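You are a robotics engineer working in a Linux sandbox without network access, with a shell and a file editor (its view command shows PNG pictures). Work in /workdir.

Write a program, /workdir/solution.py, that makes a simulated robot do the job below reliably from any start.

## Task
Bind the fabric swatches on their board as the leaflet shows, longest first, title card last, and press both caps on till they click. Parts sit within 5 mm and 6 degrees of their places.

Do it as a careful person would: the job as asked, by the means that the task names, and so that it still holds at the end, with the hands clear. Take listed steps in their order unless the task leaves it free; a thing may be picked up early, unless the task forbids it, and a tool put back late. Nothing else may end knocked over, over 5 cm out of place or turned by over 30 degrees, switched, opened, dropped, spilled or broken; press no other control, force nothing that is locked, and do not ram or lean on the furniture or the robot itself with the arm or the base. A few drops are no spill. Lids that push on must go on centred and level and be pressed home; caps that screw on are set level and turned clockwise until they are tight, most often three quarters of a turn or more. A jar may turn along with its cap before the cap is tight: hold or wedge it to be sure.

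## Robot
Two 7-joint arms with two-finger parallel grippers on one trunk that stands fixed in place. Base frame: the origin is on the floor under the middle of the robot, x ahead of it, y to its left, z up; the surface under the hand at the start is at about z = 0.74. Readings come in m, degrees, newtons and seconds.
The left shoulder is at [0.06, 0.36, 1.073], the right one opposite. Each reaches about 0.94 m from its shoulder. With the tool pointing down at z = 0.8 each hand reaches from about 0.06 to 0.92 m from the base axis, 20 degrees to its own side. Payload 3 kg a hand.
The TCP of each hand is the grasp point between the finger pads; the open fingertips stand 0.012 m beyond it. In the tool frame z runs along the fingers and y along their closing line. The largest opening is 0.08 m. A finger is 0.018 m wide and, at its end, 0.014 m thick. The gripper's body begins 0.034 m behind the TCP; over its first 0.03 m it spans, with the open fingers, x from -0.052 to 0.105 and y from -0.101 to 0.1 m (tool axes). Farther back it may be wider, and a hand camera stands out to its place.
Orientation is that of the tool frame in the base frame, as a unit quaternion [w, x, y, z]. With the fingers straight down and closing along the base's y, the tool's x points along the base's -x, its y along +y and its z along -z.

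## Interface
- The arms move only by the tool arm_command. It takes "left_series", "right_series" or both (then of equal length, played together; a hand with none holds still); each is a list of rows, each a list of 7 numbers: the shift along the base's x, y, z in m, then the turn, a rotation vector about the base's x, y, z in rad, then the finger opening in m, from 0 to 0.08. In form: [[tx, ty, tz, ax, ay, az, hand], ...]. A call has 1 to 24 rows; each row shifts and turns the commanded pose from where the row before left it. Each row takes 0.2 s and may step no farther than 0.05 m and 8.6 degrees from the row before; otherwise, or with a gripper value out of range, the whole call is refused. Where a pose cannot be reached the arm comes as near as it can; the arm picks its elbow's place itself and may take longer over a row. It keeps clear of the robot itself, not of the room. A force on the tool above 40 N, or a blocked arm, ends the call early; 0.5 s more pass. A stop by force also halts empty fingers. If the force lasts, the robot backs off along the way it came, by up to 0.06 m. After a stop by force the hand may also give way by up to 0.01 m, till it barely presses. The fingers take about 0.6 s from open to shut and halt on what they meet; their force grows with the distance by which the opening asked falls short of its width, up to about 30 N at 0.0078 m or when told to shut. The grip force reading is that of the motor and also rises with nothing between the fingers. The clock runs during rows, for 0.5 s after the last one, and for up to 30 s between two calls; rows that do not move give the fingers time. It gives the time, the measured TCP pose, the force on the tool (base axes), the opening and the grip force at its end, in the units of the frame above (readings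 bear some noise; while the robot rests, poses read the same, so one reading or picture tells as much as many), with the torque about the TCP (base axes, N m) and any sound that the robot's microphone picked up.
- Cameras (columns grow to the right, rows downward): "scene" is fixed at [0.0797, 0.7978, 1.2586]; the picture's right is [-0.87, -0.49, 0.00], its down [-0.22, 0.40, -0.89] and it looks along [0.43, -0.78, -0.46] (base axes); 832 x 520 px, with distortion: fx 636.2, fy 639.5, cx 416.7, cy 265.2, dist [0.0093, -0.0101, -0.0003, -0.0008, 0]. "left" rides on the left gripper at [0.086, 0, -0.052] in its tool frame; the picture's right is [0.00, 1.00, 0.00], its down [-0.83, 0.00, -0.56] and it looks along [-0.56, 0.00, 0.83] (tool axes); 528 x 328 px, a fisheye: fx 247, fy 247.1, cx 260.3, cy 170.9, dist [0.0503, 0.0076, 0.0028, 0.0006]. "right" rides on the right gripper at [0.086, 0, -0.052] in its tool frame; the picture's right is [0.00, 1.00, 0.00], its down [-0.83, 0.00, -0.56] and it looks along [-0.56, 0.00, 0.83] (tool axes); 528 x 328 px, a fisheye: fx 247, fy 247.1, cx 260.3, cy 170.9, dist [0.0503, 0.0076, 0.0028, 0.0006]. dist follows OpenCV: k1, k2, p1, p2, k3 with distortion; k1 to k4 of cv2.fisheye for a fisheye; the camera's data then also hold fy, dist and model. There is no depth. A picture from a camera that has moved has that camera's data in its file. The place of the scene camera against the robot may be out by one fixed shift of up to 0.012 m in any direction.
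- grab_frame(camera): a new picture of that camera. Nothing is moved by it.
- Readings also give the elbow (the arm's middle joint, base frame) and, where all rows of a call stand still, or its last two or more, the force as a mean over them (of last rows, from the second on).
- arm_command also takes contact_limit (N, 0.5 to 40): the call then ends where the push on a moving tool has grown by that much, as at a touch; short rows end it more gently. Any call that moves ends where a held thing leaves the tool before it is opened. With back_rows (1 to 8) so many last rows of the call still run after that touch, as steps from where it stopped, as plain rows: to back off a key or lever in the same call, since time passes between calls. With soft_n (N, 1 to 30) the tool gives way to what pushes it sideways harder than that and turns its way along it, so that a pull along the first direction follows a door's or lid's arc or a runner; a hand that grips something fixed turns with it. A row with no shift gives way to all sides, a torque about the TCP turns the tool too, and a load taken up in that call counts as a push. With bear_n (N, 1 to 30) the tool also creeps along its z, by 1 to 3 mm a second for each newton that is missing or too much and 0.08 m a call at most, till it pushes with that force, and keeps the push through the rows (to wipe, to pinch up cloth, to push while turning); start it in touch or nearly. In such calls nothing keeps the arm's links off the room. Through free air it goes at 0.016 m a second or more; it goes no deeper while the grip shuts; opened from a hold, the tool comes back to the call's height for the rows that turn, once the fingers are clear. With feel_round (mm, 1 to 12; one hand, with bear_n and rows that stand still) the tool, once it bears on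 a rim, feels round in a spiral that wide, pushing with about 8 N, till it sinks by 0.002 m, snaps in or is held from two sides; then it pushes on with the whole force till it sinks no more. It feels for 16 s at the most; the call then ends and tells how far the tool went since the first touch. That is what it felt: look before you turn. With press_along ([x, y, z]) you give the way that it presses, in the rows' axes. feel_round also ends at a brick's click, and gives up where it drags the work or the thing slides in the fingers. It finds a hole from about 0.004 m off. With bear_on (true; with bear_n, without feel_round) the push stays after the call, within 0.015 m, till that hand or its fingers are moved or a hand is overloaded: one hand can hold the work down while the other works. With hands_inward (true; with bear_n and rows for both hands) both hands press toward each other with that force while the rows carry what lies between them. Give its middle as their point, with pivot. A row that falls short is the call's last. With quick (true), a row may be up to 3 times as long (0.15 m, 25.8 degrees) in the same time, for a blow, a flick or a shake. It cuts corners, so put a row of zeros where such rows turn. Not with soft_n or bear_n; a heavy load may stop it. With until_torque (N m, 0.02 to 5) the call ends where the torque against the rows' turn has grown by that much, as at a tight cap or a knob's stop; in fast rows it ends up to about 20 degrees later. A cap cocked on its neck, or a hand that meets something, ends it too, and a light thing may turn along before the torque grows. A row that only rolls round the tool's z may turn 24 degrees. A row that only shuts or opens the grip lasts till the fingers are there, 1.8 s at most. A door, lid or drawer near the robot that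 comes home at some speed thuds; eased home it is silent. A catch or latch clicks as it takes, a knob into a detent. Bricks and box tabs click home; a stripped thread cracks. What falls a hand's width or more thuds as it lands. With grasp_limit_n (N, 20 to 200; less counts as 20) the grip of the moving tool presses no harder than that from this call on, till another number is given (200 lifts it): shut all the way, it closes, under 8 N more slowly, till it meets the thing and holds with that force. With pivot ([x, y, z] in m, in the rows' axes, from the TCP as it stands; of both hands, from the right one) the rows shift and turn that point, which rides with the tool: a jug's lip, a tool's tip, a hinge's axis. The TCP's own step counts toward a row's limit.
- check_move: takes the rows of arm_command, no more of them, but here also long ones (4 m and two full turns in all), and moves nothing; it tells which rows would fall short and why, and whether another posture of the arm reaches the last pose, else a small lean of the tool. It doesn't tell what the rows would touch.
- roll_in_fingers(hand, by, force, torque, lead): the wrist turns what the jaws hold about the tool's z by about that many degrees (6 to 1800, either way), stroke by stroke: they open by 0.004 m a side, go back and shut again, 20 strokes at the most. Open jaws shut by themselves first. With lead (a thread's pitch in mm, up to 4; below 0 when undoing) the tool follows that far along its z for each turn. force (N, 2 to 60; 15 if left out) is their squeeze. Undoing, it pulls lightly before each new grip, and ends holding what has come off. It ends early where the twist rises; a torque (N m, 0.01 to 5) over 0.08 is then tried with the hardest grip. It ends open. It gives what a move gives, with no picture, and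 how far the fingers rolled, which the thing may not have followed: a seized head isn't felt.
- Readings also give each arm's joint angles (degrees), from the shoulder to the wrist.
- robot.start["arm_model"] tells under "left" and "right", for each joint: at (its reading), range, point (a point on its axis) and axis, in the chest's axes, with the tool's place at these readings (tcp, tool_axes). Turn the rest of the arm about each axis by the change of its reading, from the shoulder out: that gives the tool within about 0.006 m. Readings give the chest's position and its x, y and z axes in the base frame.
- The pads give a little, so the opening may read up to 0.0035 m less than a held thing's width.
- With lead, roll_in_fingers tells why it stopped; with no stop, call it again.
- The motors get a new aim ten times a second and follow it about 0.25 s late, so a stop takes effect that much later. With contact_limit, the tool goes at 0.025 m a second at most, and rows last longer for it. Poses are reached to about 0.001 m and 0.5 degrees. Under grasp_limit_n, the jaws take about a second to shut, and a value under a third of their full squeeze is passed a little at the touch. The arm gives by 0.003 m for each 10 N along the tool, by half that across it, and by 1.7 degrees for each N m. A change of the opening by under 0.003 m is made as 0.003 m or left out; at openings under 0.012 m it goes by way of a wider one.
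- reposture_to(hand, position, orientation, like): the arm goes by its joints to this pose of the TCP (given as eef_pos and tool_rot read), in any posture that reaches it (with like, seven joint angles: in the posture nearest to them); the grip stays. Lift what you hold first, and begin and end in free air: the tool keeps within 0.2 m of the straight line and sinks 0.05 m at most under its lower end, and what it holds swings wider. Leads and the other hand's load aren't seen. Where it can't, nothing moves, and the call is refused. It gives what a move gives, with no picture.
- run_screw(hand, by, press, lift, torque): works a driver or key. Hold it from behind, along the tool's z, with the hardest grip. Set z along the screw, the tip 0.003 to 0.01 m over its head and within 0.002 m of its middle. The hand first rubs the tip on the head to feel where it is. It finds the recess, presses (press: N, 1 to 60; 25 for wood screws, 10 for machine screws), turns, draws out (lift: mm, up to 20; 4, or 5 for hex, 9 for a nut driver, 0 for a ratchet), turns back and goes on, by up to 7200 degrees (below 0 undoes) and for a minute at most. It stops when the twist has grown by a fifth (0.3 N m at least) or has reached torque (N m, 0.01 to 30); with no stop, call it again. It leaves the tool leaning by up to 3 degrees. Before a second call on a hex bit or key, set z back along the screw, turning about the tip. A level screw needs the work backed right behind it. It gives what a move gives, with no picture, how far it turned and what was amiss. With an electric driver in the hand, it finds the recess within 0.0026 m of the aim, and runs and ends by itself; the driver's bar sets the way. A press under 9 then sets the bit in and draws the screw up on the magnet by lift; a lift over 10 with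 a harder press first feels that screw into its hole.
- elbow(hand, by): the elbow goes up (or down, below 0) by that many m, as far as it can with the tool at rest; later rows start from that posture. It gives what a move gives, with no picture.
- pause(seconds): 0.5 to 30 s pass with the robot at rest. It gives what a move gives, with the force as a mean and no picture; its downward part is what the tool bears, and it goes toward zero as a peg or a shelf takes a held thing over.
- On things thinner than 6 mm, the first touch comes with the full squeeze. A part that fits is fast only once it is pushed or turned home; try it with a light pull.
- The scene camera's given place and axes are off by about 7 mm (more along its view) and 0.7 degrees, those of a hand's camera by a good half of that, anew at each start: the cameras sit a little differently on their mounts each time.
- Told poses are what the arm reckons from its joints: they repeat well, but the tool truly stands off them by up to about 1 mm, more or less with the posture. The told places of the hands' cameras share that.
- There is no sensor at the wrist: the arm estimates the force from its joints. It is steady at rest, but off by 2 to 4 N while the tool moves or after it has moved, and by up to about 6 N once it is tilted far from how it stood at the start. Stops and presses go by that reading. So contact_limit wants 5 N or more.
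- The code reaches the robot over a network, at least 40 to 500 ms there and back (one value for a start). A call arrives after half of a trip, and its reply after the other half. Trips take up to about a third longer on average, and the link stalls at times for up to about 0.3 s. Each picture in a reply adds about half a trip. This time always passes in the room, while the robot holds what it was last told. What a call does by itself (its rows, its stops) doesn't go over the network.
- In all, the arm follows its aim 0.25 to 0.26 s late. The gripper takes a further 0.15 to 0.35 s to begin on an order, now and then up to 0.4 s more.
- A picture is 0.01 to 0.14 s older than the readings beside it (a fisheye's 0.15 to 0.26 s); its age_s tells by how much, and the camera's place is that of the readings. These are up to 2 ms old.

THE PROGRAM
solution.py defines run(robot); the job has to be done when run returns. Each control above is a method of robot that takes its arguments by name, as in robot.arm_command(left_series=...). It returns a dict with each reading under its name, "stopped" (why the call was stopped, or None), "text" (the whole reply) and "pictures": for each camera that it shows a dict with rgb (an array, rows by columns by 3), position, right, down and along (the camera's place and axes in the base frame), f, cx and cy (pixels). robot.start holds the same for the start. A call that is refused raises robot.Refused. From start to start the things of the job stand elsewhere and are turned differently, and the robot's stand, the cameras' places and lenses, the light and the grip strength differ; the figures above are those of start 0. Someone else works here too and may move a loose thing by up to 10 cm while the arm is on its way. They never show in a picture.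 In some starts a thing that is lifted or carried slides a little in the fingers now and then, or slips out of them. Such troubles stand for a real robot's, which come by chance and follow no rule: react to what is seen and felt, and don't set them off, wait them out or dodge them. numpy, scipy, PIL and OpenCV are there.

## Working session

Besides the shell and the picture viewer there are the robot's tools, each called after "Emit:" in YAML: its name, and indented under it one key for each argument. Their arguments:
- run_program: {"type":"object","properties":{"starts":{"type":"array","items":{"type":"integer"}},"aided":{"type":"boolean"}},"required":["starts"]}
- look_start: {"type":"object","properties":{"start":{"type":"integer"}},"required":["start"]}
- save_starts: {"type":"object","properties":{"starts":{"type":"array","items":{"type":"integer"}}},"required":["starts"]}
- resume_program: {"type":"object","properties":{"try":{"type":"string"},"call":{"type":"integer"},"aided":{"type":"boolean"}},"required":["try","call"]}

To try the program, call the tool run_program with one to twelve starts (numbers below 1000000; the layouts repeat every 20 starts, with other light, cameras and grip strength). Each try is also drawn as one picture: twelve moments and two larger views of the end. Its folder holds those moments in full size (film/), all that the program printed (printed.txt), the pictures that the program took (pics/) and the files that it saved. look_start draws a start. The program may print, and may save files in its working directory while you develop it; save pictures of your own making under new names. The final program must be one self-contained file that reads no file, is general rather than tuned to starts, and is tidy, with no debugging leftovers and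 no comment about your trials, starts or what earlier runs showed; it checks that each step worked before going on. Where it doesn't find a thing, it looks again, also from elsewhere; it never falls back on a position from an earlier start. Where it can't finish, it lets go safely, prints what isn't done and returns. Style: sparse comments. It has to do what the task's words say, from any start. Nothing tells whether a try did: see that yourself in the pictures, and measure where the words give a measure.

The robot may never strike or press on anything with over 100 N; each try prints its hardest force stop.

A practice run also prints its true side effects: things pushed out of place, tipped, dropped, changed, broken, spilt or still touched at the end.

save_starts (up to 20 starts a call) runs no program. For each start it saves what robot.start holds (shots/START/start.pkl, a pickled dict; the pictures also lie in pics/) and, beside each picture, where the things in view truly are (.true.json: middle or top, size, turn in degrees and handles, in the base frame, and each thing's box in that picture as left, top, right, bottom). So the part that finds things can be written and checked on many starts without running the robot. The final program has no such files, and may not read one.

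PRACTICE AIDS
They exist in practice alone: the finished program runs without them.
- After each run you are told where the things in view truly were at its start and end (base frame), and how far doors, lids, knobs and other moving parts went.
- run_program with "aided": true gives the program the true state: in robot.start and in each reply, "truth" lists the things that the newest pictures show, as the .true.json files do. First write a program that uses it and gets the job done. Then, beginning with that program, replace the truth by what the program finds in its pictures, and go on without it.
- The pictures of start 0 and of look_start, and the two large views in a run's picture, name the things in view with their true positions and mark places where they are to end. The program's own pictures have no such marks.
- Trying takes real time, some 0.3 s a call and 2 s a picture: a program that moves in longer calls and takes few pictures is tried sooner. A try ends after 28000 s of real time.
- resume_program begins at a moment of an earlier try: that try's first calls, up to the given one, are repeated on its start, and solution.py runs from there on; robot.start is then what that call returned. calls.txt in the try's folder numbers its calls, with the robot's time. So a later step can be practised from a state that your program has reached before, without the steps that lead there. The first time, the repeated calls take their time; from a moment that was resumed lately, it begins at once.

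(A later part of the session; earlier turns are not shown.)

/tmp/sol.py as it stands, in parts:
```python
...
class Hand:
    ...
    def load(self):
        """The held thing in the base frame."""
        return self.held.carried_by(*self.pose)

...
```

```bash
cd /workdir; ls runs/041_start133 | head; ls runs/041_start133/pics | tail -4; sed -n '60,64p' runs/041_start133/calls.txt | cut -c1-400; grep -ciE "thud|left the tool" runs/04[12]_start*/calls.txt | tr '\n' ' '; cat /tmp/m2.py
```

```text
calls.txt
film
film.png
pics
printed.txt
solution.py
364_left.json
364_left.png
371_left.json
371_left.png
60 112.6 s grab_frame
61 115.8 s arm_command
62 118.0 s arm_command
63 119.5 s arm_command
64 119.7 s grab_frame
runs/041_start130/calls.txt:0 runs/041_start131/calls.txt:0 runs/041_start132/calls.txt:0 runs/041_start133/calls.txt:0 runs/041_start134/calls.txt:0 runs/041_start135/calls.txt:0 runs/041_start136/calls.txt:0 runs/041_start137/calls.txt:0 runs/041_start138/calls.txt:0 runs/041_start139/calls.txt:0 runs/042_start140/calls.txt:0 runs/042_start141/calls.txt:0 runs/042_start142/calls.txt:0 runs/042_start143/calls.txt:0 runs/042_start144/calls.txt:0 runs/042_start145/calls.txt:0 runs/042_start146/calls.txt:0 runs/042_start147/calls.txt:0 runs/042_start148/calls.txt:0 runs/042_start149/calls.txt:0 import sys,glob,json,cv2,numpy as np
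# m2.py run cols i0 i1 step : montage of the program's own pictures
r,cols=sys.argv[1],int(sys.argv[2]); F=sorted(glob.glob('/workdir/runs/%s/pics/*.png'%r))[3:]
idx=eval(sys.argv[3]); ims=[]
for i in idx:
    im=cv2.imread(F[i]); j=json.load(open(F[i][:-4]+'.json'))
    cv2.putText(im,'%d %s %s'%(i,F[i].split('/')[-1][:-4],np.round(j['position'],3).tolist()),(4,16),0,0.5,(0,255,255),1)
    ims.append(cv2.resize(im,None,fx=float(sys.argv[4]) if len(sys.argv)>4 else 1,fy=float(sys.argv[4]) if len(sys.argv)>4 else 1,interpolation=cv2.INTER_AREA))
while len(ims)%cols: ims.append(ims[0]*0)
cv2.imwrite('/tmp/m.png',np.vstack([np.hstack(ims[i:i+cols]) for i in range(0,len(ims),cols)])); print(len(F))
```

```bash
cd /workdir; cat runs/04[12]_start*/calls.txt | cut -d' ' -f4- | sort | uniq -c | sort -rn | head -12 | cut -c1-200; python - <<'E'
import glob,cv2,numpy as np
ims=[]
for r in sorted(glob.glob('/workdir/runs/04[12]_start*'),key=lambda r:int(r.split('start')[1])):
    f=sorted(glob.glob(r+'/pics/*.png'))[-1]; im=cv2.imread(f)[10:290,124:404]
    im=np.ascontiguousarray(im); cv2.putText(im,r[-3:],(4,16),0,0.6,(0,255,255),2); ims.append(im)
cv2.imwrite('/tmp/m.png',np.vstack([np.hstack(ims[i:i+5]) for i in range(0,20,5)]))
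E
```

```text
   4077 arm_command
   1875 grab_frame
      2 reposture_to
```

View /tmp/m.png

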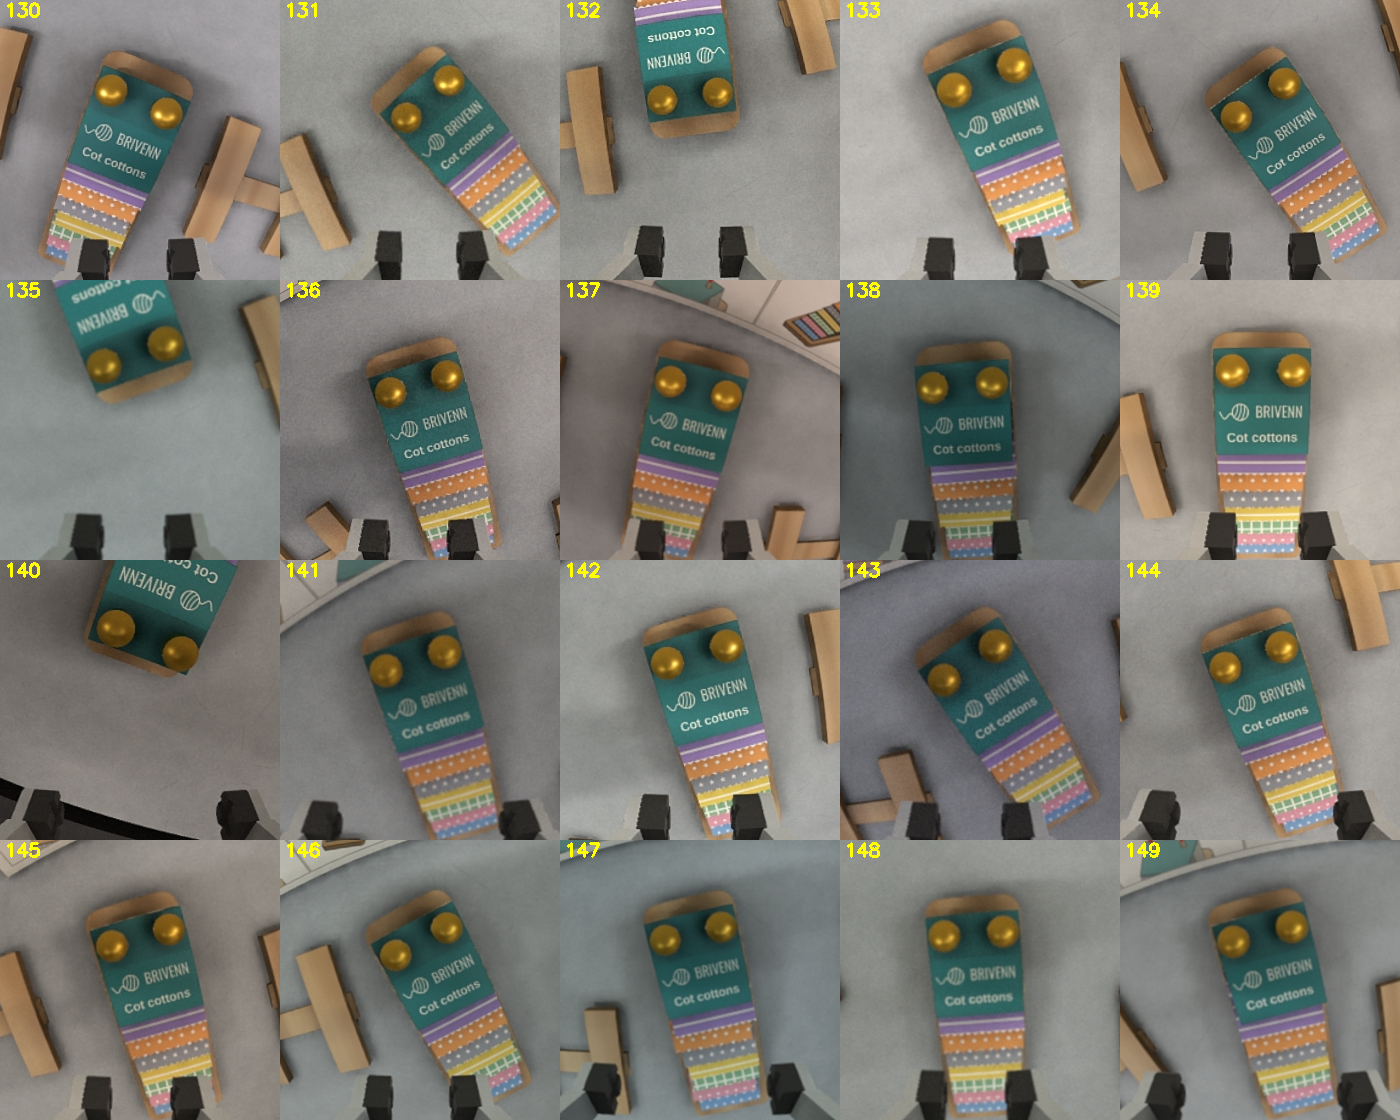

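```bash
cd /workdir; cat runs/041_start133/pics/364_left.json | tr -d ' \n' | cut -c1-500; echo; cat > /tmp/ev.py <<'E'
import sys,glob,json,numpy as np
for r in sorted(sum([glob.glob(f'/workdir/runs/{a}_start*') for a in sys.argv[1:]],[]),key=lambda r:int(r.split('start')[1])):
    F=sorted(glob.glob(r+'/pics/*.json'))[3:]; z=[]
    for f in F:
        j=json.load(open(f)); P=np.array(j['position']); rt,dn,al=(np.array(j[k]) for k in('right','down','along'))
        X=-0.83*dn-0.56*al; Z=-0.56*dn+0.83*al; z.append((P-0.086*X+0.052*Z)[2])
    z=np.array(z); last=np.flatnonzero(z>0.92).max()
    print(r[-3:],len(F),'search looks',[int(i) for i in np.flatnonzero(abs(z-0.895)<0.012) if i>last],'board looks',[int(i) for i in np.flatnonzero(abs(z-0.86)<0.003) if i>last])
E
python /tmp/ev.py 041 042
```

```text
{"position":[0.6278,-0.0308,0.8782],"right":[-0.6849,-0.7285,-0.0015],"down":[-0.6371,0.5979,0.4864],"along":[-0.3535,0.3341,-0.8738],"f":247.0,"cx":260.3,"cy":170.9,"fy":247.1,"dist":[0.0503,0.0076,0.0028,0.0006],"model":"fisheye","age_s":0.182}

130 93 search looks [] board looks [14, 92]
131 90 search looks [] board looks [14, 89]
132 92 search looks [] board looks [14, 91]
133 108 search looks [22, 36] board looks [14, 107]
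134 93 search looks [] board looks [14, 75, 92]
135 95 search looks [] board looks [14, 77, 94]
136 95 search looks [] board looks [14, 77, 94]
137 89 search looks [] board looks [14, 88]
138 89 search looks [] board looks [14, 88]
139 90 search looks [] board looks [14, 89]
140 105 search looks [62, 70] board looks [14, 104]
141 89 search looks [] board looks [14, 88]
142 91 search looks [] board looks [14, 90]
143 94 search looks [] board looks [14, 93]
144 96 search looks [40] board looks [14, 95]
145 89 search looks [] board looks [14, 88]
146 105 search looks [69, 73, 77] board looks [14, 104]
147 90 search looks [] board looks [14, 89]
148 89 search looks [] board looks [14, 88]
149 93 search looks [] board looks [14, 92]
```

```bash
cd /workdir; cat > /tmp/m3.py <<'E'
import sys,glob,cv2,numpy as np
cols,sc=int(sys.argv[1]),float(sys.argv[2]); ims=[]
for a in sys.argv[3:]:
    r,idx=a.split(':'); F=sorted(glob.glob(glob.glob('/workdir/runs/*_start%s'%r)[-1]+'/pics/*.png'))[3:]
    for i in map(int,idx.split(',')):
        im=cv2.resize(cv2.imread(F[i]),None,fx=sc,fy=sc,interpolation=cv2.INTER_AREA)
        cv2.putText(im,'%s #%d'%(r,i),(4,16),0,0.55,(0,255,255),2); ims.append(im)
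while len(ims)%cols: ims.append(ims[0]*0)
cv2.imwrite('/tmp/m.png',np.vstack([np.hstack(ims[i:i+cols]) for i in range(0,len(ims),cols)]))
E
python /tmp/m3.py 5 0.6 133:19,20,21,22,23 133:33,34,35,36,37 140:59,60,61,62,63 140:67,68,69,70,71 144:37,38,39,40,41 146:67,68,69,73,77
```

```text
(no output)
```

View /tmp/m.png

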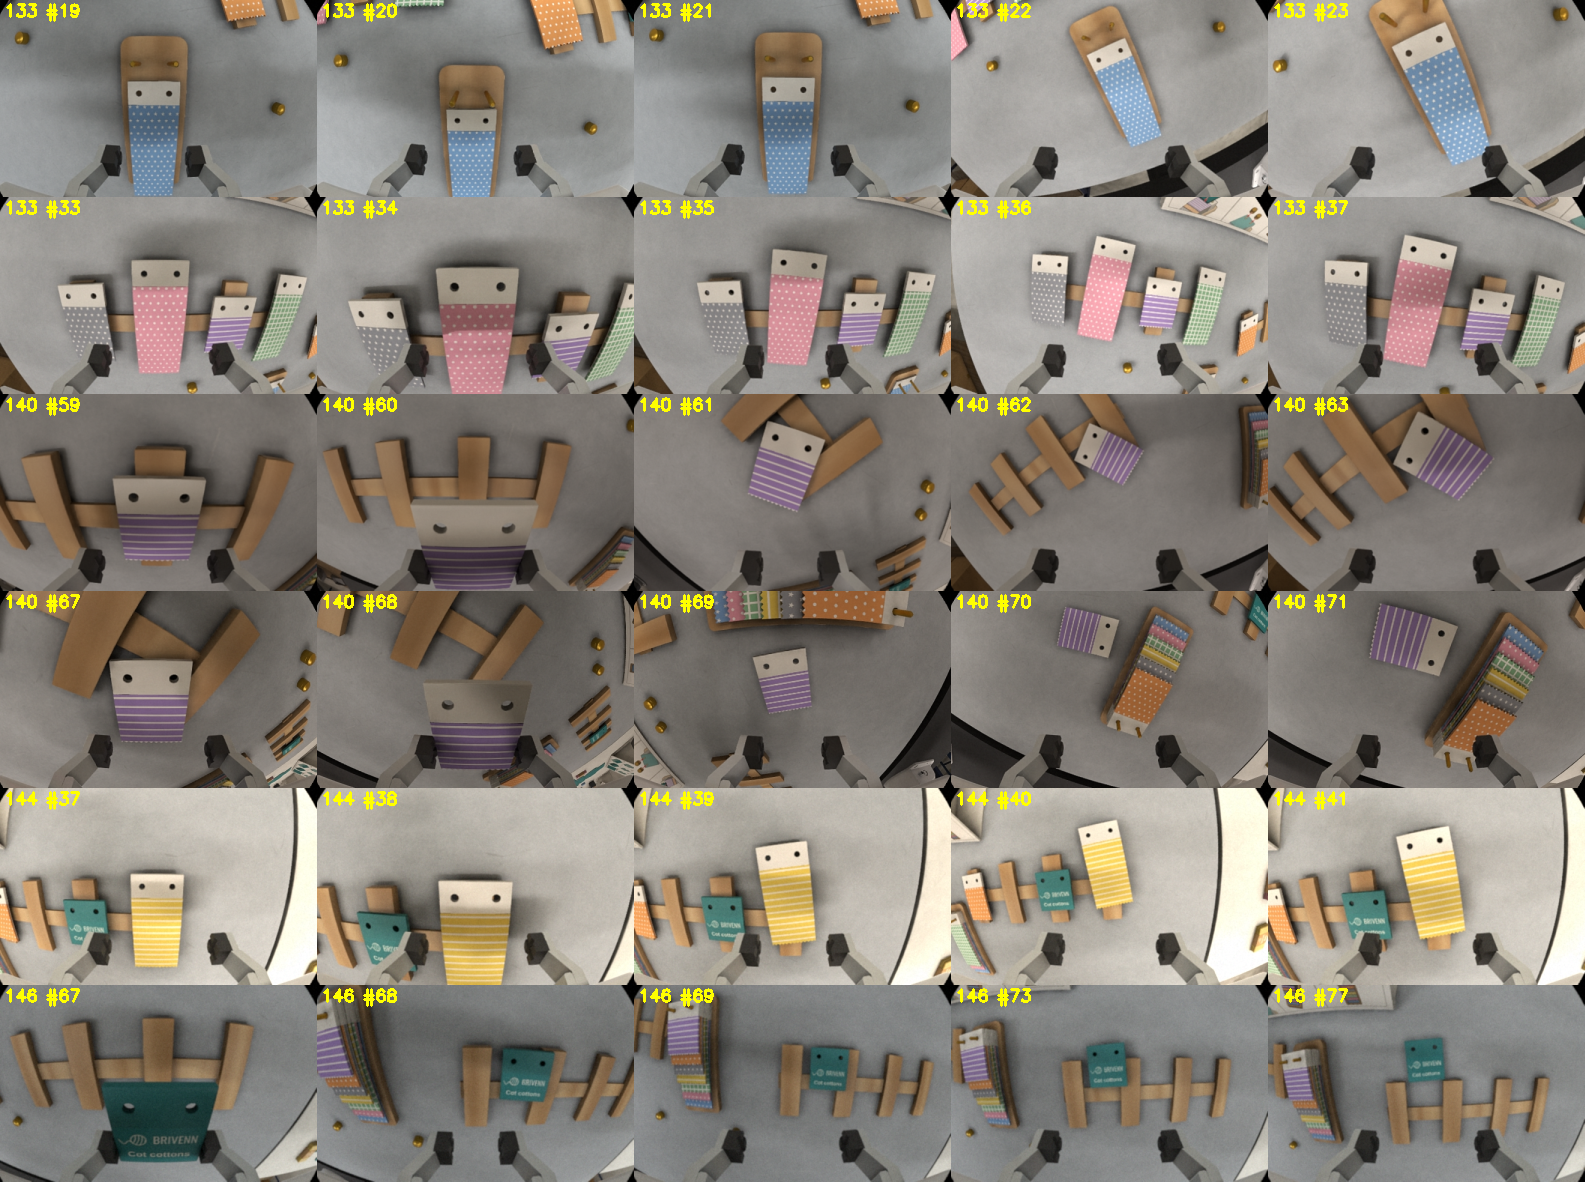

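```bash
cd /workdir; python /tmp/m3.py 5 0.6 134:72,73,74,75,76 135:74,75,76,77,78 136:74,75,76,77,78
```

```text
(no output)
```

View /tmp/m.png

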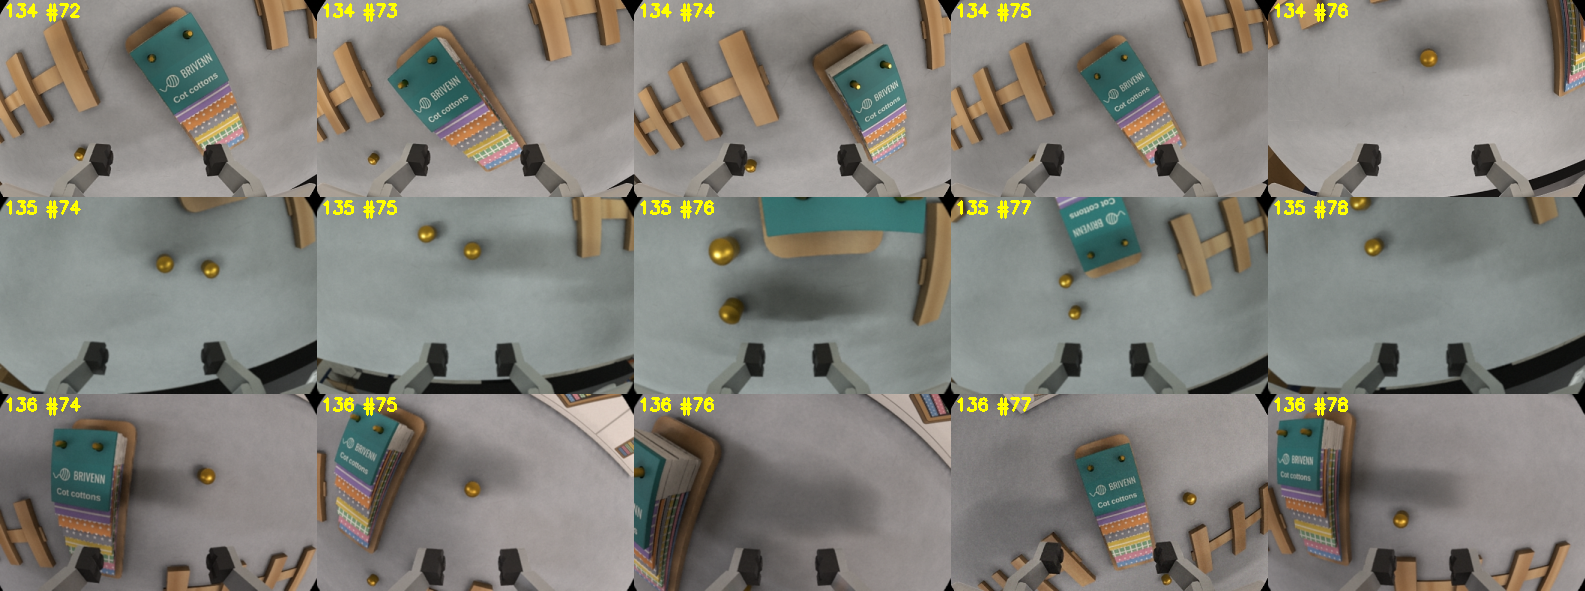

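Emit:
run_program:
  starts: [150,151,152,153,154,155,156,157,158,159,160,161]

```text
start 150: the program ran to its end; ended at 570 s after 292 calls; force stops 0; side effects: none; picture: runs/043_start150/film.png
truly, at the start (base frame, m): swatch board middle [0.688, -0.037, 0.771], turned -98.0 degrees; fabric swatch middle [0.702, -0.224, 0.753], turned -93.0 degrees; fabric swatch middle [0.755, 0.237, 0.753], turned -96.0 degrees; fabric swatch middle [0.737, 0.064, 0.753], turned -96.0 degrees; fabric swatch middle [0.692, -0.397, 0.753], turned -93.0 degrees; fabric swatch middle [0.764, 0.324, 0.753], turned -96.0 degrees; fabric swatch middle [0.707, -0.137, 0.753], turned -93.0 degrees; fabric swatch middle [0.746, 0.151, 0.753], turned -96.0 degrees; title card middle [0.697, -0.311, 0.753], turned -93.0 degrees; brass cap middle [0.544, 0.028, 0.748], turned -126.0 degrees; brass cap middle [0.474, -0.083, 0.748], turned 64.0 degrees; card rest middle [0.751, 0.194, 0.745], turned -96.0 degrees; card rest middle [0.7, -0.267, 0.745], turned -93.0 degrees; swatch leaflet middle [1.0, -0.015, 0.873], turned -84.0 degrees
truly, at the end (base frame, m): swatch board middle [0.689, -0.035, 0.771], turned -97.0 degrees; fabric swatch middle [0.685, -0.035, 0.754], turned -97.0 degrees; fabric swatch middle [0.693, -0.036, 0.759], turned -97.0 degrees; fabric swatch middle [0.7, -0.037, 0.764], turned -96.0 degrees; fabric swatch middle [0.708, -0.038, 0.769], turned -96.0 degrees; fabric swatch middle [0.716, -0.038, 0.774], turned -97.0 degrees; fabric swatch middle [0.723, -0.039, 0.779], turned -96.0 degrees; fabric swatch middle [0.73, -0.041, 0.784], turned -96.0 degrees; title card middle [0.737, -0.041, 0.789], turned -96.0 degrees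; brass cap middle [0.754, -0.059, 0.8], turned -99.0 degrees; brass cap middle [0.758, -0.027, 0.8], turned 91.0 degrees; card rest middle [0.7, -0.267, 0.745], turned -93.0 degrees; card rest middle [0.751, 0.194, 0.745], turned -96.0 degrees; folded bib middle [0.55, -0.83, 0.748], turned 3.0 degrees
Done: all cards are bound and both caps are on.

start 151: the program ran to its end; ended at 419 s after 283 calls; force stops 0; side effects: none; picture: runs/043_start151/film.png
truly, at the start (base frame, m): swatch board middle [0.637, 0.1, 0.771], turned -58.0 degrees; fabric swatch middle [0.715, -0.137, 0.753], turned -101.0 degrees; fabric swatch middle [0.599, 0.421, 0.753], turned -80.0 degrees; fabric swatch middle [0.628, 0.249, 0.753], turned -80.0 degrees; fabric swatch middle [0.681, -0.308, 0.753], turned -101.0 degrees; fabric swatch middle [0.585, 0.507, 0.753], turned -80.0 degrees; fabric swatch middle [0.732, -0.052, 0.753], turned -101.0 degrees; fabric swatch middle [0.613, 0.335, 0.753], turned -80.0 degrees; title card middle [0.698, -0.223, 0.753], turned -101.0 degrees; brass cap middle [0.467, 0.18, 0.748], turned 75.0 degrees; brass cap middle [0.48, 0.027, 0.748], turned -17.0 degrees; card rest middle [0.606, 0.378, 0.745], turned -80.0 degrees; card rest middle [0.707, -0.18, 0.745], turned -101.0 degrees
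truly, at the end (base frame, m): swatch board middle [0.729, 0.065, 0.771], turned -65.0 degrees; fabric swatch middle [0.725, 0.063, 0.754], turned -65.0 degrees; fabric swatch middle [0.732, 0.067, 0.759], turned -65.0 degrees; fabric swatch middle [0.739, 0.07, 0.764], turned -65.0 degrees; fabric swatch middle [0.746, 0.073, 0.769], turned -65.0 degrees; fabric swatch middle [0.752, 0.076, 0.774], turned -65.0 degrees; fabric swatch middle [0.759, 0.08, 0.779], turned -65.0 degrees; fabric swatch middle [0.766, 0.083, 0.784], turned -65.0 degrees; title card middle [0.773, 0.086, 0.789], turned -65.0 degrees; brass cap middle [0.796, 0.079, 0.8], turned 4.0 degrees; brass cap middle [0.783, 0.108, 0.8], turned -54.0 degrees; card rest middle [0.606, 0.378, 0.745], turned -80.0 degrees; mitten pack middle [0.64, -0.68, 0.748], turned -4.0 degrees; folded bib middle [0.5, -0.68, 0.748], turned 3.0 degrees; card rest middle [0.707, -0.18, 0.745], turned -101.0 degrees; teal mailer left inner wall middle [0.538, -0.786, 0.741], turned to 0.0 degrees (shut 90.0, open 0.0)
truly, parts that move: teal mailer left inner wall turns from 90 (shut) to 0 (open) degrees: 0 at the start, 0 to 0 on the way, 0 at the end; teal mailer left wall top turns from 90 (shut) to 0 (open) degrees: 0 at the start, 0 to 0 on the way, 0 at the end
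Done: all cards are bound and both caps are on.

start 152: the program ran to its end; ended at 627 s after 343 calls; force stops 0; side effects: none; picture: runs/043_start152/film.png
truly, at the start (base frame, m): swatch board middle [0.737, 0.052, 0.771], turned 85.0 degrees; fabric swatch middle [0.724, -0.131, 0.753], turned -90.0 degrees; fabric swatch middle [0.703, 0.33, 0.753], turned -101.0 degrees; fabric swatch middle [0.669, 0.159, 0.753], turned -101.0 degrees; fabric swatch middle [0.724, -0.305, 0.753], turned -90.0 degrees; fabric swatch middle [0.72, 0.415, 0.753], turned -101.0 degrees; fabric swatch middle [0.724, -0.044, 0.753], turned -90.0 degrees; fabric swatch middle [0.686, 0.245, 0.753], turned -101.0 degrees; title card middle [0.724, -0.218, 0.753], turned -90.0 degrees; brass cap middle [0.52, 0.287, 0.748], turned 109.0 degrees; brass cap middle [0.606, -0.048, 0.748], turned -140.0 degrees; card rest middle [0.724, -0.174, 0.745], turned -90.0 degrees; card rest middle [0.695, 0.287, 0.745], turned -101.0 degrees; swatch leaflet middle [0.959, 0.053, 0.873], turned -92.0 degrees
truly, at the end (base frame, m): swatch board middle [0.738, 0.052, 0.771], turned 85.0 degrees; fabric swatch middle [0.742, 0.052, 0.754], turned 86.0 degrees; fabric swatch middle [0.735, 0.052, 0.759], turned 85.0 degrees; fabric swatch middle [0.727, 0.053, 0.764], turned 85.0 degrees; fabric swatch middle [0.72, 0.053, 0.769], turned 85.0 degrees; fabric swatch middle [0.712, 0.054, 0.774], turned 85.0 degrees; fabric swatch middle [0.705, 0.054, 0.779], turned 85.0 degrees; fabric swatch middle [0.697, 0.055, 0.784], turned 85.0 degrees; title card middle [0.69, 0.056, 0.789], turned 85.0 degrees; brass cap middle [0.672, 0.073, 0.8], turned 102.0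 degrees; brass cap middle [0.67, 0.041, 0.8], turned -116.0 degrees; card rest middle [0.695, 0.287, 0.745], turned -101.0 degrees; mitten pack middle [0.64, -0.73, 0.748], turned -4.0 degrees; folded bib middle [0.5, -0.73, 0.748], turned 3.0 degrees; card rest middle [0.724, -0.174, 0.745], turned -90.0 degrees; teal mailer left inner wall middle [0.538, -0.836, 0.741], turned to 0.0 degrees (shut 90.0, open 0.0)
truly, parts that move: teal mailer left inner wall turns from 90 (shut) to 0 (open) degrees: 0 at the start, 0 to 0 on the way, 0 at the end
Done: all cards are bound and both caps are on.

start 153: the program ran to its end; ended at 422 s after 301 calls; force stops 0; side effects: none; picture: runs/043_start153/film.png
truly, at the start (base frame, m): swatch board middle [0.499, 0.04, 0.771], turned -89.0 degrees; fabric swatch middle [0.7, -0.134, 0.753], turned -72.0 degrees; fabric swatch middle [0.745, 0.269, 0.753], turned -94.0 degrees; fabric swatch middle [0.731, 0.095, 0.753], turned -94.0 degrees; fabric swatch middle [0.755, -0.3, 0.753], turned -72.0 degrees; fabric swatch middle [0.752, 0.356, 0.753], turned -94.0 degrees; fabric swatch middle [0.672, -0.052, 0.753], turned -72.0 degrees; fabric swatch middle [0.738, 0.182, 0.753], turned -94.0 degrees; title card middle [0.727, -0.217, 0.753], turned -72.0 degrees; brass cap middle [0.611, 0.222, 0.748], turned -157.0 degrees; brass cap middle [0.517, -0.141, 0.748], turned 136.0 degrees; card rest middle [0.713, -0.176, 0.745], turned -72.0 degrees; card rest middle [0.742, 0.226, 0.745], turned -94.0 degrees
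truly, at the end (base frame, m): swatch board middle [0.5, 0.038, 0.771], turned -90.0 degrees; fabric swatch middle [0.496, 0.038, 0.754], turned -90.0 degrees; fabric swatch middle [0.504, 0.038, 0.759], turned -90.0 degrees; fabric swatch middle [0.511, 0.038, 0.764], turned -90.0 degrees; fabric swatch middle [0.519, 0.038, 0.769], turned -90.0 degrees; fabric swatch middle [0.527, 0.038, 0.774], turned -90.0 degrees; fabric swatch middle [0.534, 0.039, 0.779], turned -90.0 degrees; fabric swatch middle [0.542, 0.038, 0.784], turned -90.0 degrees; title card middle [0.549, 0.038, 0.789], turned -90.0 degrees; brass cap middle [0.568, 0.022, 0.8], turned 149.0 degrees; brass cap middle [0.568, 0.054, 0.8], turned 166.0 degrees; card rest middle [0.742, 0.226, 0.745], turned -94.0 degrees; card rest middle [0.713, -0.176, 0.745], turned -72.0 degrees; folded bib middle [0.55, -0.78, 0.748], turned 3.0 degrees; mitten pack middle [0.69, -0.78, 0.748], turned -4.0 degrees
Done: all cards are bound and both caps are on.

start 154: the program ran to its end; ended at 417 s after 293 calls; force stops 0; side effects: none; picture: runs/043_start154/film.png
truly, at the start (base frame, m): swatch board middle [0.591, 0.006, 0.771], turned -74.0 degrees; fabric swatch middle [0.675, -0.202, 0.753], turned -90.0 degrees; fabric swatch middle [0.675, 0.309, 0.753], turned -90.0 degrees; fabric swatch middle [0.676, 0.135, 0.753], turned -90.0 degrees; fabric swatch middle [0.675, -0.376, 0.753], turned -90.0 degrees; fabric swatch middle [0.675, 0.396, 0.753], turned -90.0 degrees; fabric swatch middle [0.675, -0.115, 0.753], turned -90.0 degrees; fabric swatch middle [0.676, 0.222, 0.753], turned -90.0 degrees; title card middle [0.675, -0.289, 0.753], turned -90.0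 degrees; brass cap middle [0.557, 0.192, 0.748], turned -175.0 degrees; brass cap middle [0.495, -0.421, 0.748], turned -3.0 degrees; card rest middle [0.675, 0.266, 0.745], turned -90.0 degrees; card rest middle [0.675, -0.246, 0.745], turned -90.0 degrees; swatch leaflet middle [0.93, 0.011, 0.873], turned -102.0 degrees
truly, at the end (base frame, m): swatch board middle [0.592, 0.007, 0.771], turned -74.0 degrees; fabric swatch middle [0.588, 0.006, 0.754], turned -73.0 degrees; fabric swatch middle [0.595, 0.008, 0.759], turned -73.0 degrees; fabric swatch middle [0.603, 0.01, 0.764], turned -74.0 degrees; fabric swatch middle [0.61, 0.011, 0.769], turned -74.0 degrees; fabric swatch middle [0.617, 0.015, 0.774], turned -74.0 degrees; fabric swatch middle [0.624, 0.016, 0.779], turned -74.0 degrees; fabric swatch middle [0.632, 0.018, 0.784], turned -74.0 degrees; title card middle [0.639, 0.02, 0.789], turned -74.0 degrees; brass cap middle [0.652, 0.041, 0.8], turned 154.0 degrees; brass cap middle [0.661, 0.01, 0.8], turned 49.0 degrees; card rest middle [0.675, 0.266, 0.745], turned -90.0 degrees; card rest middle [0.675, -0.246, 0.745], turned -90.0 degrees; mitten pack middle [0.64, -0.78, 0.748], turned -4.0 degrees; folded bib middle [0.5, -0.78, 0.748], turned 3.0 degrees
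truly, parts that move: teal mailer left inner wall turns from 90 (shut) to 0 (open) degrees: 0 at the start, 0 to 0 on the way, 0 at the end
Done: all cards are bound and both caps are on.

start 155: the program ran to its end; ended at 504 s after 315 calls; force stops 0; side effects: none; picture: runs/043_start155/film.png
truly, at the start (base frame, m): swatch board middle [0.694, 0.103, 0.771], turned 95.0 degrees; fabric swatch middle [0.611, -0.097, 0.753], turned -77.0 degrees; fabric swatch middle [0.802, 0.391, 0.753], turned -87.0 degrees; fabric swatch middle [0.81, 0.217, 0.753], turned -87.0 degrees; fabric swatch middle [0.65, -0.267, 0.753], turned -77.0 degrees; fabric swatch middle [0.799, 0.478, 0.753], turned -87.0 degrees; fabric swatch middle [0.592, -0.012, 0.753], turned -77.0 degrees; fabric swatch middle [0.806, 0.304, 0.753], turned -87.0 degrees; title card middle [0.631, -0.182, 0.753], turned -77.0 degrees; brass cap middle [0.536, 0.116, 0.748], turned 67.0 degrees; brass cap middle [0.554, 0.161, 0.748], turned 65.0 degrees; card rest middle [0.621, -0.139, 0.745], turned -77.0 degrees; card rest middle [0.804, 0.348, 0.745], turned -87.0 degrees
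truly, at the end (base frame, m): swatch board middle [0.695, 0.098, 0.771], turned 96.0 degrees; fabric swatch middle [0.698, 0.098, 0.754], turned 96.0 degrees; fabric swatch middle [0.691, 0.099, 0.759], turned 97.0 degrees; fabric swatch middle [0.683, 0.097, 0.764], turned 96.0 degrees; fabric swatch middle [0.676, 0.095, 0.769], turned 95.0 degrees; fabric swatch middle [0.668, 0.094, 0.774], turned 95.0 degrees; fabric swatch middle [0.661, 0.094, 0.779], turned 95.0 degrees; fabric swatch middle [0.653, 0.093, 0.784], turned 95.0 degrees; title card middle [0.646, 0.093, 0.789], turned 96.0 degrees; brass cap middle [0.629, 0.075, 0.8], turned 52.0 degrees; brass cap middle [0.626, 0.107, 0.8], turned 21.0 degrees; folded bib middle [0.55, -0.68, 0.748], turned 3.0 degrees; card rest middle [0.804, 0.348, 0.745], turned -87.0 degrees; mitten pack middle [0.69, -0.68, 0.748], turned -4.0 degrees; card rest middle [0.621, -0.139, 0.745], turned -77.0 degrees; teal mailer left inner wall middle [0.588, -0.786, 0.741], turned to 0.0 degrees (shut 90.0, open 0.0)
truly, parts that move: teal mailer left inner wall turns from 90 (shut) to 0 (open) degrees: 0 at the start, 0 to 0 on the way, 0 at the end; teal mailer left wall top turns from 90 (shut) to 0 (open) degrees: 0 at the start, 0 to 0 on the way, 0 at the end
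Done: all cards are bound and both caps are on.

start 156: the program ran to its end; ended at 432 s after 285 calls; force stops 0; side effects: none; picture: runs/043_start156/film.png
truly, at the start (base frame, m): swatch board middle [0.715, 0.006, 0.771], turned -90.0 degrees; fabric swatch middle [0.606, -0.2, 0.753], turned -81.0 degrees; fabric swatch middle [0.596, 0.276, 0.753], turned -71.0 degrees; fabric swatch middle [0.652, 0.111, 0.753], turned -71.0 degrees; fabric swatch middle [0.633, -0.372, 0.753], turned -81.0 degrees; fabric swatch middle [0.568, 0.359, 0.753], turned -71.0 degrees; fabric swatch middle [0.592, -0.114, 0.753], turned -81.0 degrees; fabric swatch middle [0.624, 0.194, 0.753], turned -71.0 degrees; title card middle [0.62, -0.286, 0.753], turned -81.0 degrees; brass cap middle [0.56, -0.04, 0.748], turned 34.0 degrees; brass cap middle [0.772, -0.108, 0.748], turned 118.0 degrees; card rest middle [0.61, 0.235, 0.745], turned -71.0 degrees; card rest middle [0.613, -0.243, 0.745], turned -81.0 degrees
truly, at the end (base frame, m): swatch board middle [0.715, 0.007, 0.771], turned -89.0 degrees; fabric swatch middle [0.712, 0.007, 0.754], turned -89.0 degrees; fabric swatch middle [0.719, 0.007, 0.759], turned -89.0 degrees; fabric swatch middle [0.727, 0.007, 0.764], turned -89.0 degrees; fabric swatch middle [0.734, 0.007, 0.769], turned -89.0 degrees; fabric swatch middle [0.742, 0.008, 0.774], turned -89.0 degrees; fabric swatch middle [0.75, 0.008, 0.779], turned -89.0 degrees; fabric swatch middle [0.757, 0.008, 0.784], turned -89.0 degrees; title card middle [0.765, 0.007, 0.789], turned -88.0 degrees; brass cap middle [0.783, -0.008, 0.8], turned 7.0 degrees; brass cap middle [0.783, 0.024, 0.8], turned 115.0 degrees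; card rest middle [0.613, -0.243, 0.745], turned -81.0 degrees; card rest middle [0.61, 0.235, 0.745], turned -71.0 degrees; folded bib middle [0.55, -0.78, 0.748], turned 3.0 degrees; mitten pack middle [0.69, -0.78, 0.748], turned -4.0 degrees
Done: all cards are bound and both caps are on.

start 157: the program ran to its end; ended at 427 s after 291 calls; force stops 0; side effects: none; picture: runs/043_start157/film.png
truly, at the start (base frame, m): swatch board middle [0.661, -0.006, 0.771], turned -86.0 degrees; fabric swatch middle [0.623, -0.217, 0.753], turned -75.0 degrees; fabric swatch middle [0.681, 0.306, 0.753], turned -94.0 degrees; fabric swatch middle [0.669, 0.132, 0.753], turned -94.0 degrees; fabric swatch middle [0.667, -0.385, 0.753], turned -75.0 degrees; fabric swatch middle [0.687, 0.393, 0.753], turned -94.0 degrees; fabric swatch middle [0.601, -0.132, 0.753], turned -75.0 degrees; fabric swatch middle [0.675, 0.219, 0.753], turned -94.0 degrees; title card middle [0.645, -0.301, 0.753], turned -75.0 degrees; brass cap middle [0.56, 0.331, 0.748], turned -123.0 degrees; brass cap middle [0.525, -0.009, 0.748], turned -14.0 degrees; card rest middle [0.634, -0.259, 0.745], turned -75.0 degrees; card rest middle [0.678, 0.262, 0.745], turned -94.0 degrees; swatch leaflet middle [0.884, -0.031, 0.873], turned -93.0 degrees
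truly, at the end (base frame, m): swatch board middle [0.662, -0.004, 0.771], turned -86.0 degrees; fabric swatch middle [0.659, -0.006, 0.754], turned -85.0 degrees; fabric swatch middle [0.666, -0.004, 0.759], turned -86.0 degrees; fabric swatch middle [0.674, -0.004, 0.764], turned -86.0 degrees; fabric swatch middle [0.68, -0.003, 0.769], turned -86.0 degrees; fabric swatch middle [0.688, -0.002, 0.774], turned -85.0 degrees; fabric swatch middle [0.696, -0.001, 0.779], turned -86.0 degrees; fabric swatch middle [0.703, -0.002, 0.784], turned -86.0 degrees; title card middle [0.712, -0.001, 0.789], turned -86.0 degrees; brass cap middle [0.731, -0.015, 0.8], turned 176.0 degrees; brass cap middle [0.728, 0.016, 0.8], turned 16.0 degrees; card rest middle [0.634, -0.259, 0.745], turned -75.0 degrees; card rest middle [0.678, 0.262, 0.745], turned -94.0 degrees; mitten pack middle [0.59, -0.78, 0.748], turned -4.0 degrees; folded bib middle [0.45, -0.78, 0.748], turned 3.0 degrees
Done: all cards are bound and both caps are on.

start 158: the program ran to its end; ended at 475 s after 297 calls; force stops 0; side effects: none; picture: runs/043_start158/film.png
truly, at the start (base frame, m): swatch board middle [0.693, -0.036, 0.771], turned -69.0 degrees; fabric swatch middle [0.72, -0.241, 0.753], turned -101.0 degrees; fabric swatch middle [0.664, 0.276, 0.753], turned -87.0 degrees; fabric swatch middle [0.673, 0.102, 0.753], turned -87.0 degrees; fabric swatch middle [0.687, -0.412, 0.753], turned -101.0 degrees; fabric swatch middle [0.659, 0.363, 0.753], turned -87.0 degrees; fabric swatch middle [0.737, -0.156, 0.753], turned -101.0 degrees; fabric swatch middle [0.668, 0.189, 0.753], turned -87.0 degrees; title card middle [0.704, -0.327, 0.753],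 turned -101.0 degrees; brass cap middle [0.52, -0.151, 0.748], turned -152.0 degrees; brass cap middle [0.514, -0.076, 0.748], turned 16.0 degrees; card rest middle [0.666, 0.232, 0.745], turned -87.0 degrees; card rest middle [0.712, -0.284, 0.745], turned -101.0 degrees; swatch leaflet middle [0.951, -0.037, 0.873], turned -96.0 degrees
truly, at the end (base frame, m): swatch board middle [0.693, -0.036, 0.771], turned -69.0 degrees; fabric swatch middle [0.69, -0.038, 0.754], turned -69.0 degrees; fabric swatch middle [0.697, -0.035, 0.759], turned -69.0 degrees; fabric swatch middle [0.704, -0.032, 0.764], turned -69.0 degrees; fabric swatch middle [0.711, -0.03, 0.769], turned -68.0 degrees; fabric swatch middle [0.718, -0.027, 0.774], turned -68.0 degrees; fabric swatch middle [0.725, -0.024, 0.779], turned -69.0 degrees; fabric swatch middle [0.732, -0.021, 0.784], turned -69.0 degrees; title card middle [0.738, -0.019, 0.789], turned -69.0 degrees; brass cap middle [0.762, -0.027, 0.8], turned -157.0 degrees; brass cap middle [0.75, 0.003, 0.8], turned 9.0 degrees; card rest middle [0.712, -0.284, 0.745], turned -101.0 degrees; card rest middle [0.666, 0.232, 0.745], turned -87.0 degrees; mitten pack middle [0.64, -0.78, 0.748], turned -4.0 degrees; folded bib middle [0.5, -0.78, 0.748], turned 3.0 degrees
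Done: all cards are bound and both caps are on.

start 159: the program ran to its end; ended at 506 s after 327 calls; force stops 0; side effects: none; picture: runs/043_start159/film.png
truly, at the start (base frame, m): swatch board middle [0.665, 0.14, 0.771], turned -99.0 degrees; fabric swatch middle [0.73, -0.114, 0.753], turned -77.0 degrees; fabric swatch middle [0.677, 0.416, 0.753], turned -89.0 degrees; fabric swatch middle [0.679, 0.242, 0.753], turned -89.0 degrees; fabric swatch middle [0.77, -0.284, 0.753], turned -77.0 degrees; fabric swatch middle [0.676, 0.503, 0.753], turned -89.0 degrees; fabric swatch middle [0.71, -0.03, 0.753], turned -77.0 degrees; fabric swatch middle [0.678, 0.329, 0.753], turned -89.0 degrees; title card middle [0.75, -0.199, 0.753], turned -77.0 degrees; brass cap middle [0.819, 0.089, 0.748], turned 36.0 degrees; brass cap middle [0.543, -0.013, 0.748], turned 119.0 degrees; card rest middle [0.74, -0.157, 0.745], turned -77.0 degrees; card rest middle [0.678, 0.372, 0.745], turned -89.0 degrees
truly, at the end (base frame, m): swatch board middle [0.666, 0.139, 0.771], turned -99.0 degrees; fabric swatch middle [0.662, 0.14, 0.754], turned -99.0 degrees; fabric swatch middle [0.669, 0.139, 0.759], turned -99.0 degrees; fabric swatch middle [0.676, 0.137, 0.764], turned -98.0 degrees; fabric swatch middle [0.685, 0.136, 0.769], turned -99.0 degrees; fabric swatch middle [0.691, 0.133, 0.774], turned -97.0 degrees; fabric swatch middle [0.699, 0.134, 0.779], turned -99.0 degrees; fabric swatch middle [0.707, 0.134, 0.784], turned -99.0 degrees; title card middle [0.714, 0.132, 0.789], turned -99.0 degrees; brass cap middle [0.735, 0.145, 0.8], turned -134.0 degrees; brass cap middle [0.73, 0.113, 0.8], turned 158.0 degrees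; card rest middle [0.678, 0.372, 0.745], turned -89.0 degrees; folded bib middle [0.6, -0.68, 0.748], turned 3.0 degrees; mitten pack middle [0.74, -0.68, 0.748], turned -4.0 degrees; card rest middle [0.74, -0.157, 0.745], turned -77.0 degrees; teal mailer left inner wall middle [0.638, -0.786, 0.741], turned to 0.0 degrees (shut 90.0, open 0.0)
truly, parts that move: teal mailer left inner wall turns from 90 (shut) to 0 (open) degrees: 0 at the start, 0 to 0 on the way, 0 at the end; teal mailer left wall top turns from 90 (shut) to 0 (open) degrees: 0 at the start, 0 to 0 on the way, 0 at the end
Done: all cards are bound and both caps are on.

start 160: the program ran to its end; ended at 478 s after 297 calls; force stops 0; side effects: none; picture: runs/043_start160/film.png
truly, at the start (base frame, m): swatch board middle [0.463, -0.126, 0.771], turned 93.0 degrees; fabric swatch middle [0.673, -0.177, 0.753], turned -84.0 degrees; fabric swatch middle [0.514, 0.301, 0.753], turned -72.0 degrees; fabric swatch middle [0.568, 0.135, 0.753], turned -72.0 degrees; fabric swatch middle [0.69, -0.35, 0.753], turned -84.0 degrees; fabric swatch middle [0.487, 0.383, 0.753], turned -72.0 degrees; fabric swatch middle [0.664, -0.09, 0.753], turned -84.0 degrees; fabric swatch middle [0.541, 0.218, 0.753], turned -72.0 degrees; title card middle [0.682, -0.263, 0.753], turned -84.0 degrees; brass cap middle [0.696, 0.055, 0.748], turned -76.0 degrees; brass cap middle [0.69, 0.004, 0.748], turned -61.0 degrees; swatch leaflet middle [0.869, 0.092, 0.873], turned -91.0 degrees; card rest middle [0.528, 0.259, 0.745], turned -72.0 degrees; card rest middle [0.677, -0.22, 0.745], turned -84.0 degrees
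truly, at the end (base frame, m): swatch board middle [0.464, -0.127, 0.771], turned 93.0 degrees; fabric swatch middle [0.467, -0.127, 0.754], turned 93.0 degrees; fabric swatch middle [0.46, -0.127, 0.759], turned 93.0 degrees; fabric swatch middle [0.452, -0.127, 0.764], turned 93.0 degrees; fabric swatch middle [0.445, -0.128, 0.769], turned 93.0 degrees; fabric swatch middle [0.438, -0.128, 0.774], turned 93.0 degrees; fabric swatch middle [0.429, -0.129, 0.779], turned 93.0 degrees; fabric swatch middle [0.423, -0.129, 0.784], turned 93.0 degrees; title card middle [0.414, -0.129, 0.789], turned 93.0 degrees; brass cap middle [0.395, -0.114, 0.8], turned -149.0 degrees; brass cap middle [0.397, -0.146, 0.8], turned -89.0 degrees; card rest middle [0.528, 0.259, 0.745], turned -72.0 degrees; card rest middle [0.677, -0.22, 0.745], turned -84.0 degrees; mitten pack middle [0.59, -0.78, 0.748], turned -4.0 degrees; folded bib middle [0.45, -0.78, 0.748], turned 3.0 degrees
Done: all cards are bound and both caps are on.

start 161: the program ran to its end; ended at 441 s after 303 calls; force stops 0; side effects: none; picture: runs/043_start161/film.png
truly, at the start (base frame, m): swatch board middle [0.677, 0.0, 0.771], turned -90.0 degrees; fabric swatch middle [0.58, -0.214, 0.753], turned -79.0 degrees; fabric swatch middle [0.591, 0.302, 0.753], turned -102.0 degrees; fabric swatch middle [0.554, 0.132, 0.753], turned -102.0 degrees; fabric swatch middle [0.614, -0.384, 0.753], turned -79.0 degrees; fabric swatch middle [0.609, 0.387, 0.753], turned -102.0 degrees; fabric swatch middle [0.563, -0.128, 0.753], turned -79.0 degrees; fabric swatch middle [0.572, 0.217, 0.753], turned -102.0 degrees; title card middle [0.597, -0.299, 0.753], turned -79.0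 degrees; brass cap middle [0.514, -0.043, 0.748], turned -96.0 degrees; brass cap middle [0.537, -0.001, 0.748], turned -144.0 degrees; card rest middle [0.589, -0.256, 0.745], turned -79.0 degrees; card rest middle [0.582, 0.26, 0.745], turned -102.0 degrees
truly, at the end (base frame, m): swatch board middle [0.679, 0.001, 0.771], turned -90.0 degrees; fabric swatch middle [0.676, 0.001, 0.754], turned -90.0 degrees; fabric swatch middle [0.683, 0.002, 0.759], turned -90.0 degrees; fabric swatch middle [0.691, 0.001, 0.764], turned -90.0 degrees; fabric swatch middle [0.698, 0.001, 0.769], turned -90.0 degrees; fabric swatch middle [0.706, 0.0, 0.774], turned -90.0 degrees; fabric swatch middle [0.713, 0.0, 0.779], turned -90.0 degrees; fabric swatch middle [0.721, 0.001, 0.784], turned -90.0 degrees; title card middle [0.728, 0.0, 0.789], turned -90.0 degrees; brass cap middle [0.746, -0.015, 0.8], turned -58.0 degrees; brass cap middle [0.746, 0.017, 0.8], turned -116.0 degrees; card rest middle [0.582, 0.26, 0.745], turned -102.0 degrees; card rest middle [0.589, -0.256, 0.745], turned -79.0 degrees; mitten pack middle [0.64, -0.78, 0.748], turned -4.0 degrees; folded bib middle [0.5, -0.78, 0.748], turned 3.0 degrees
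Done: all cards are bound and both caps are on.
```

```bash
cd /workdir; python /tmp/ev.py 043; python /tmp/m3.py 6 0.5 151:0,1,8,9,15,16,17,18,19,20,21,22
```

```text
150 96 search looks [86] board looks [14, 77, 95]
151 92 search looks [20] board looks [14, 91]
152 110 search looks [33, 52, 57] board looks [14, 109]
153 96 search looks [33] board looks [14, 95]
154 93 search looks [] board looks [14, 75, 92]
155 89 search looks [] board looks [14, 88]
156 96 search looks [33] board looks [14, 95]
157 96 search looks [] board looks [14, 86, 95]
158 99 search looks [] board looks [14, 77, 98]
159 105 search looks [55, 59, 63] board looks [14, 104]
160 94 search looks [76] board looks [14, 93]
161 101 search looks [] board looks [14, 87, 91, 100]
```

View /tmp/m.png

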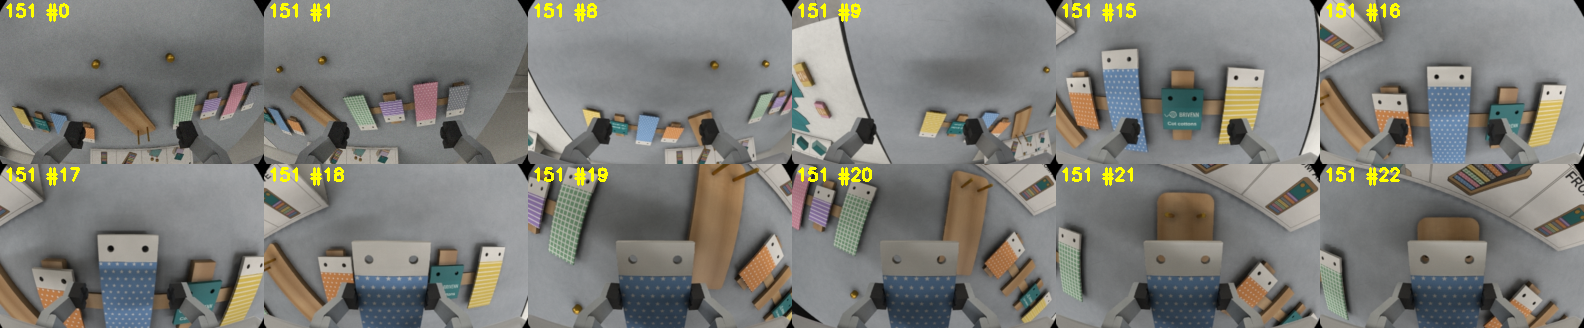

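```bash
cd /workdir; python /tmp/m3.py 7 0.43 150:75,76,77,78,85,86,87 152:31,32,33,50,51,52,57 153:31,32,33 156:31,32,33,34 157:83,84,85,86,87 160:75,76 158:75,76,77,78,79,80,81 159:53,54,55,59,63,66,67 161:85,86,87,88,90,91,92
```

```text
(no output)
```

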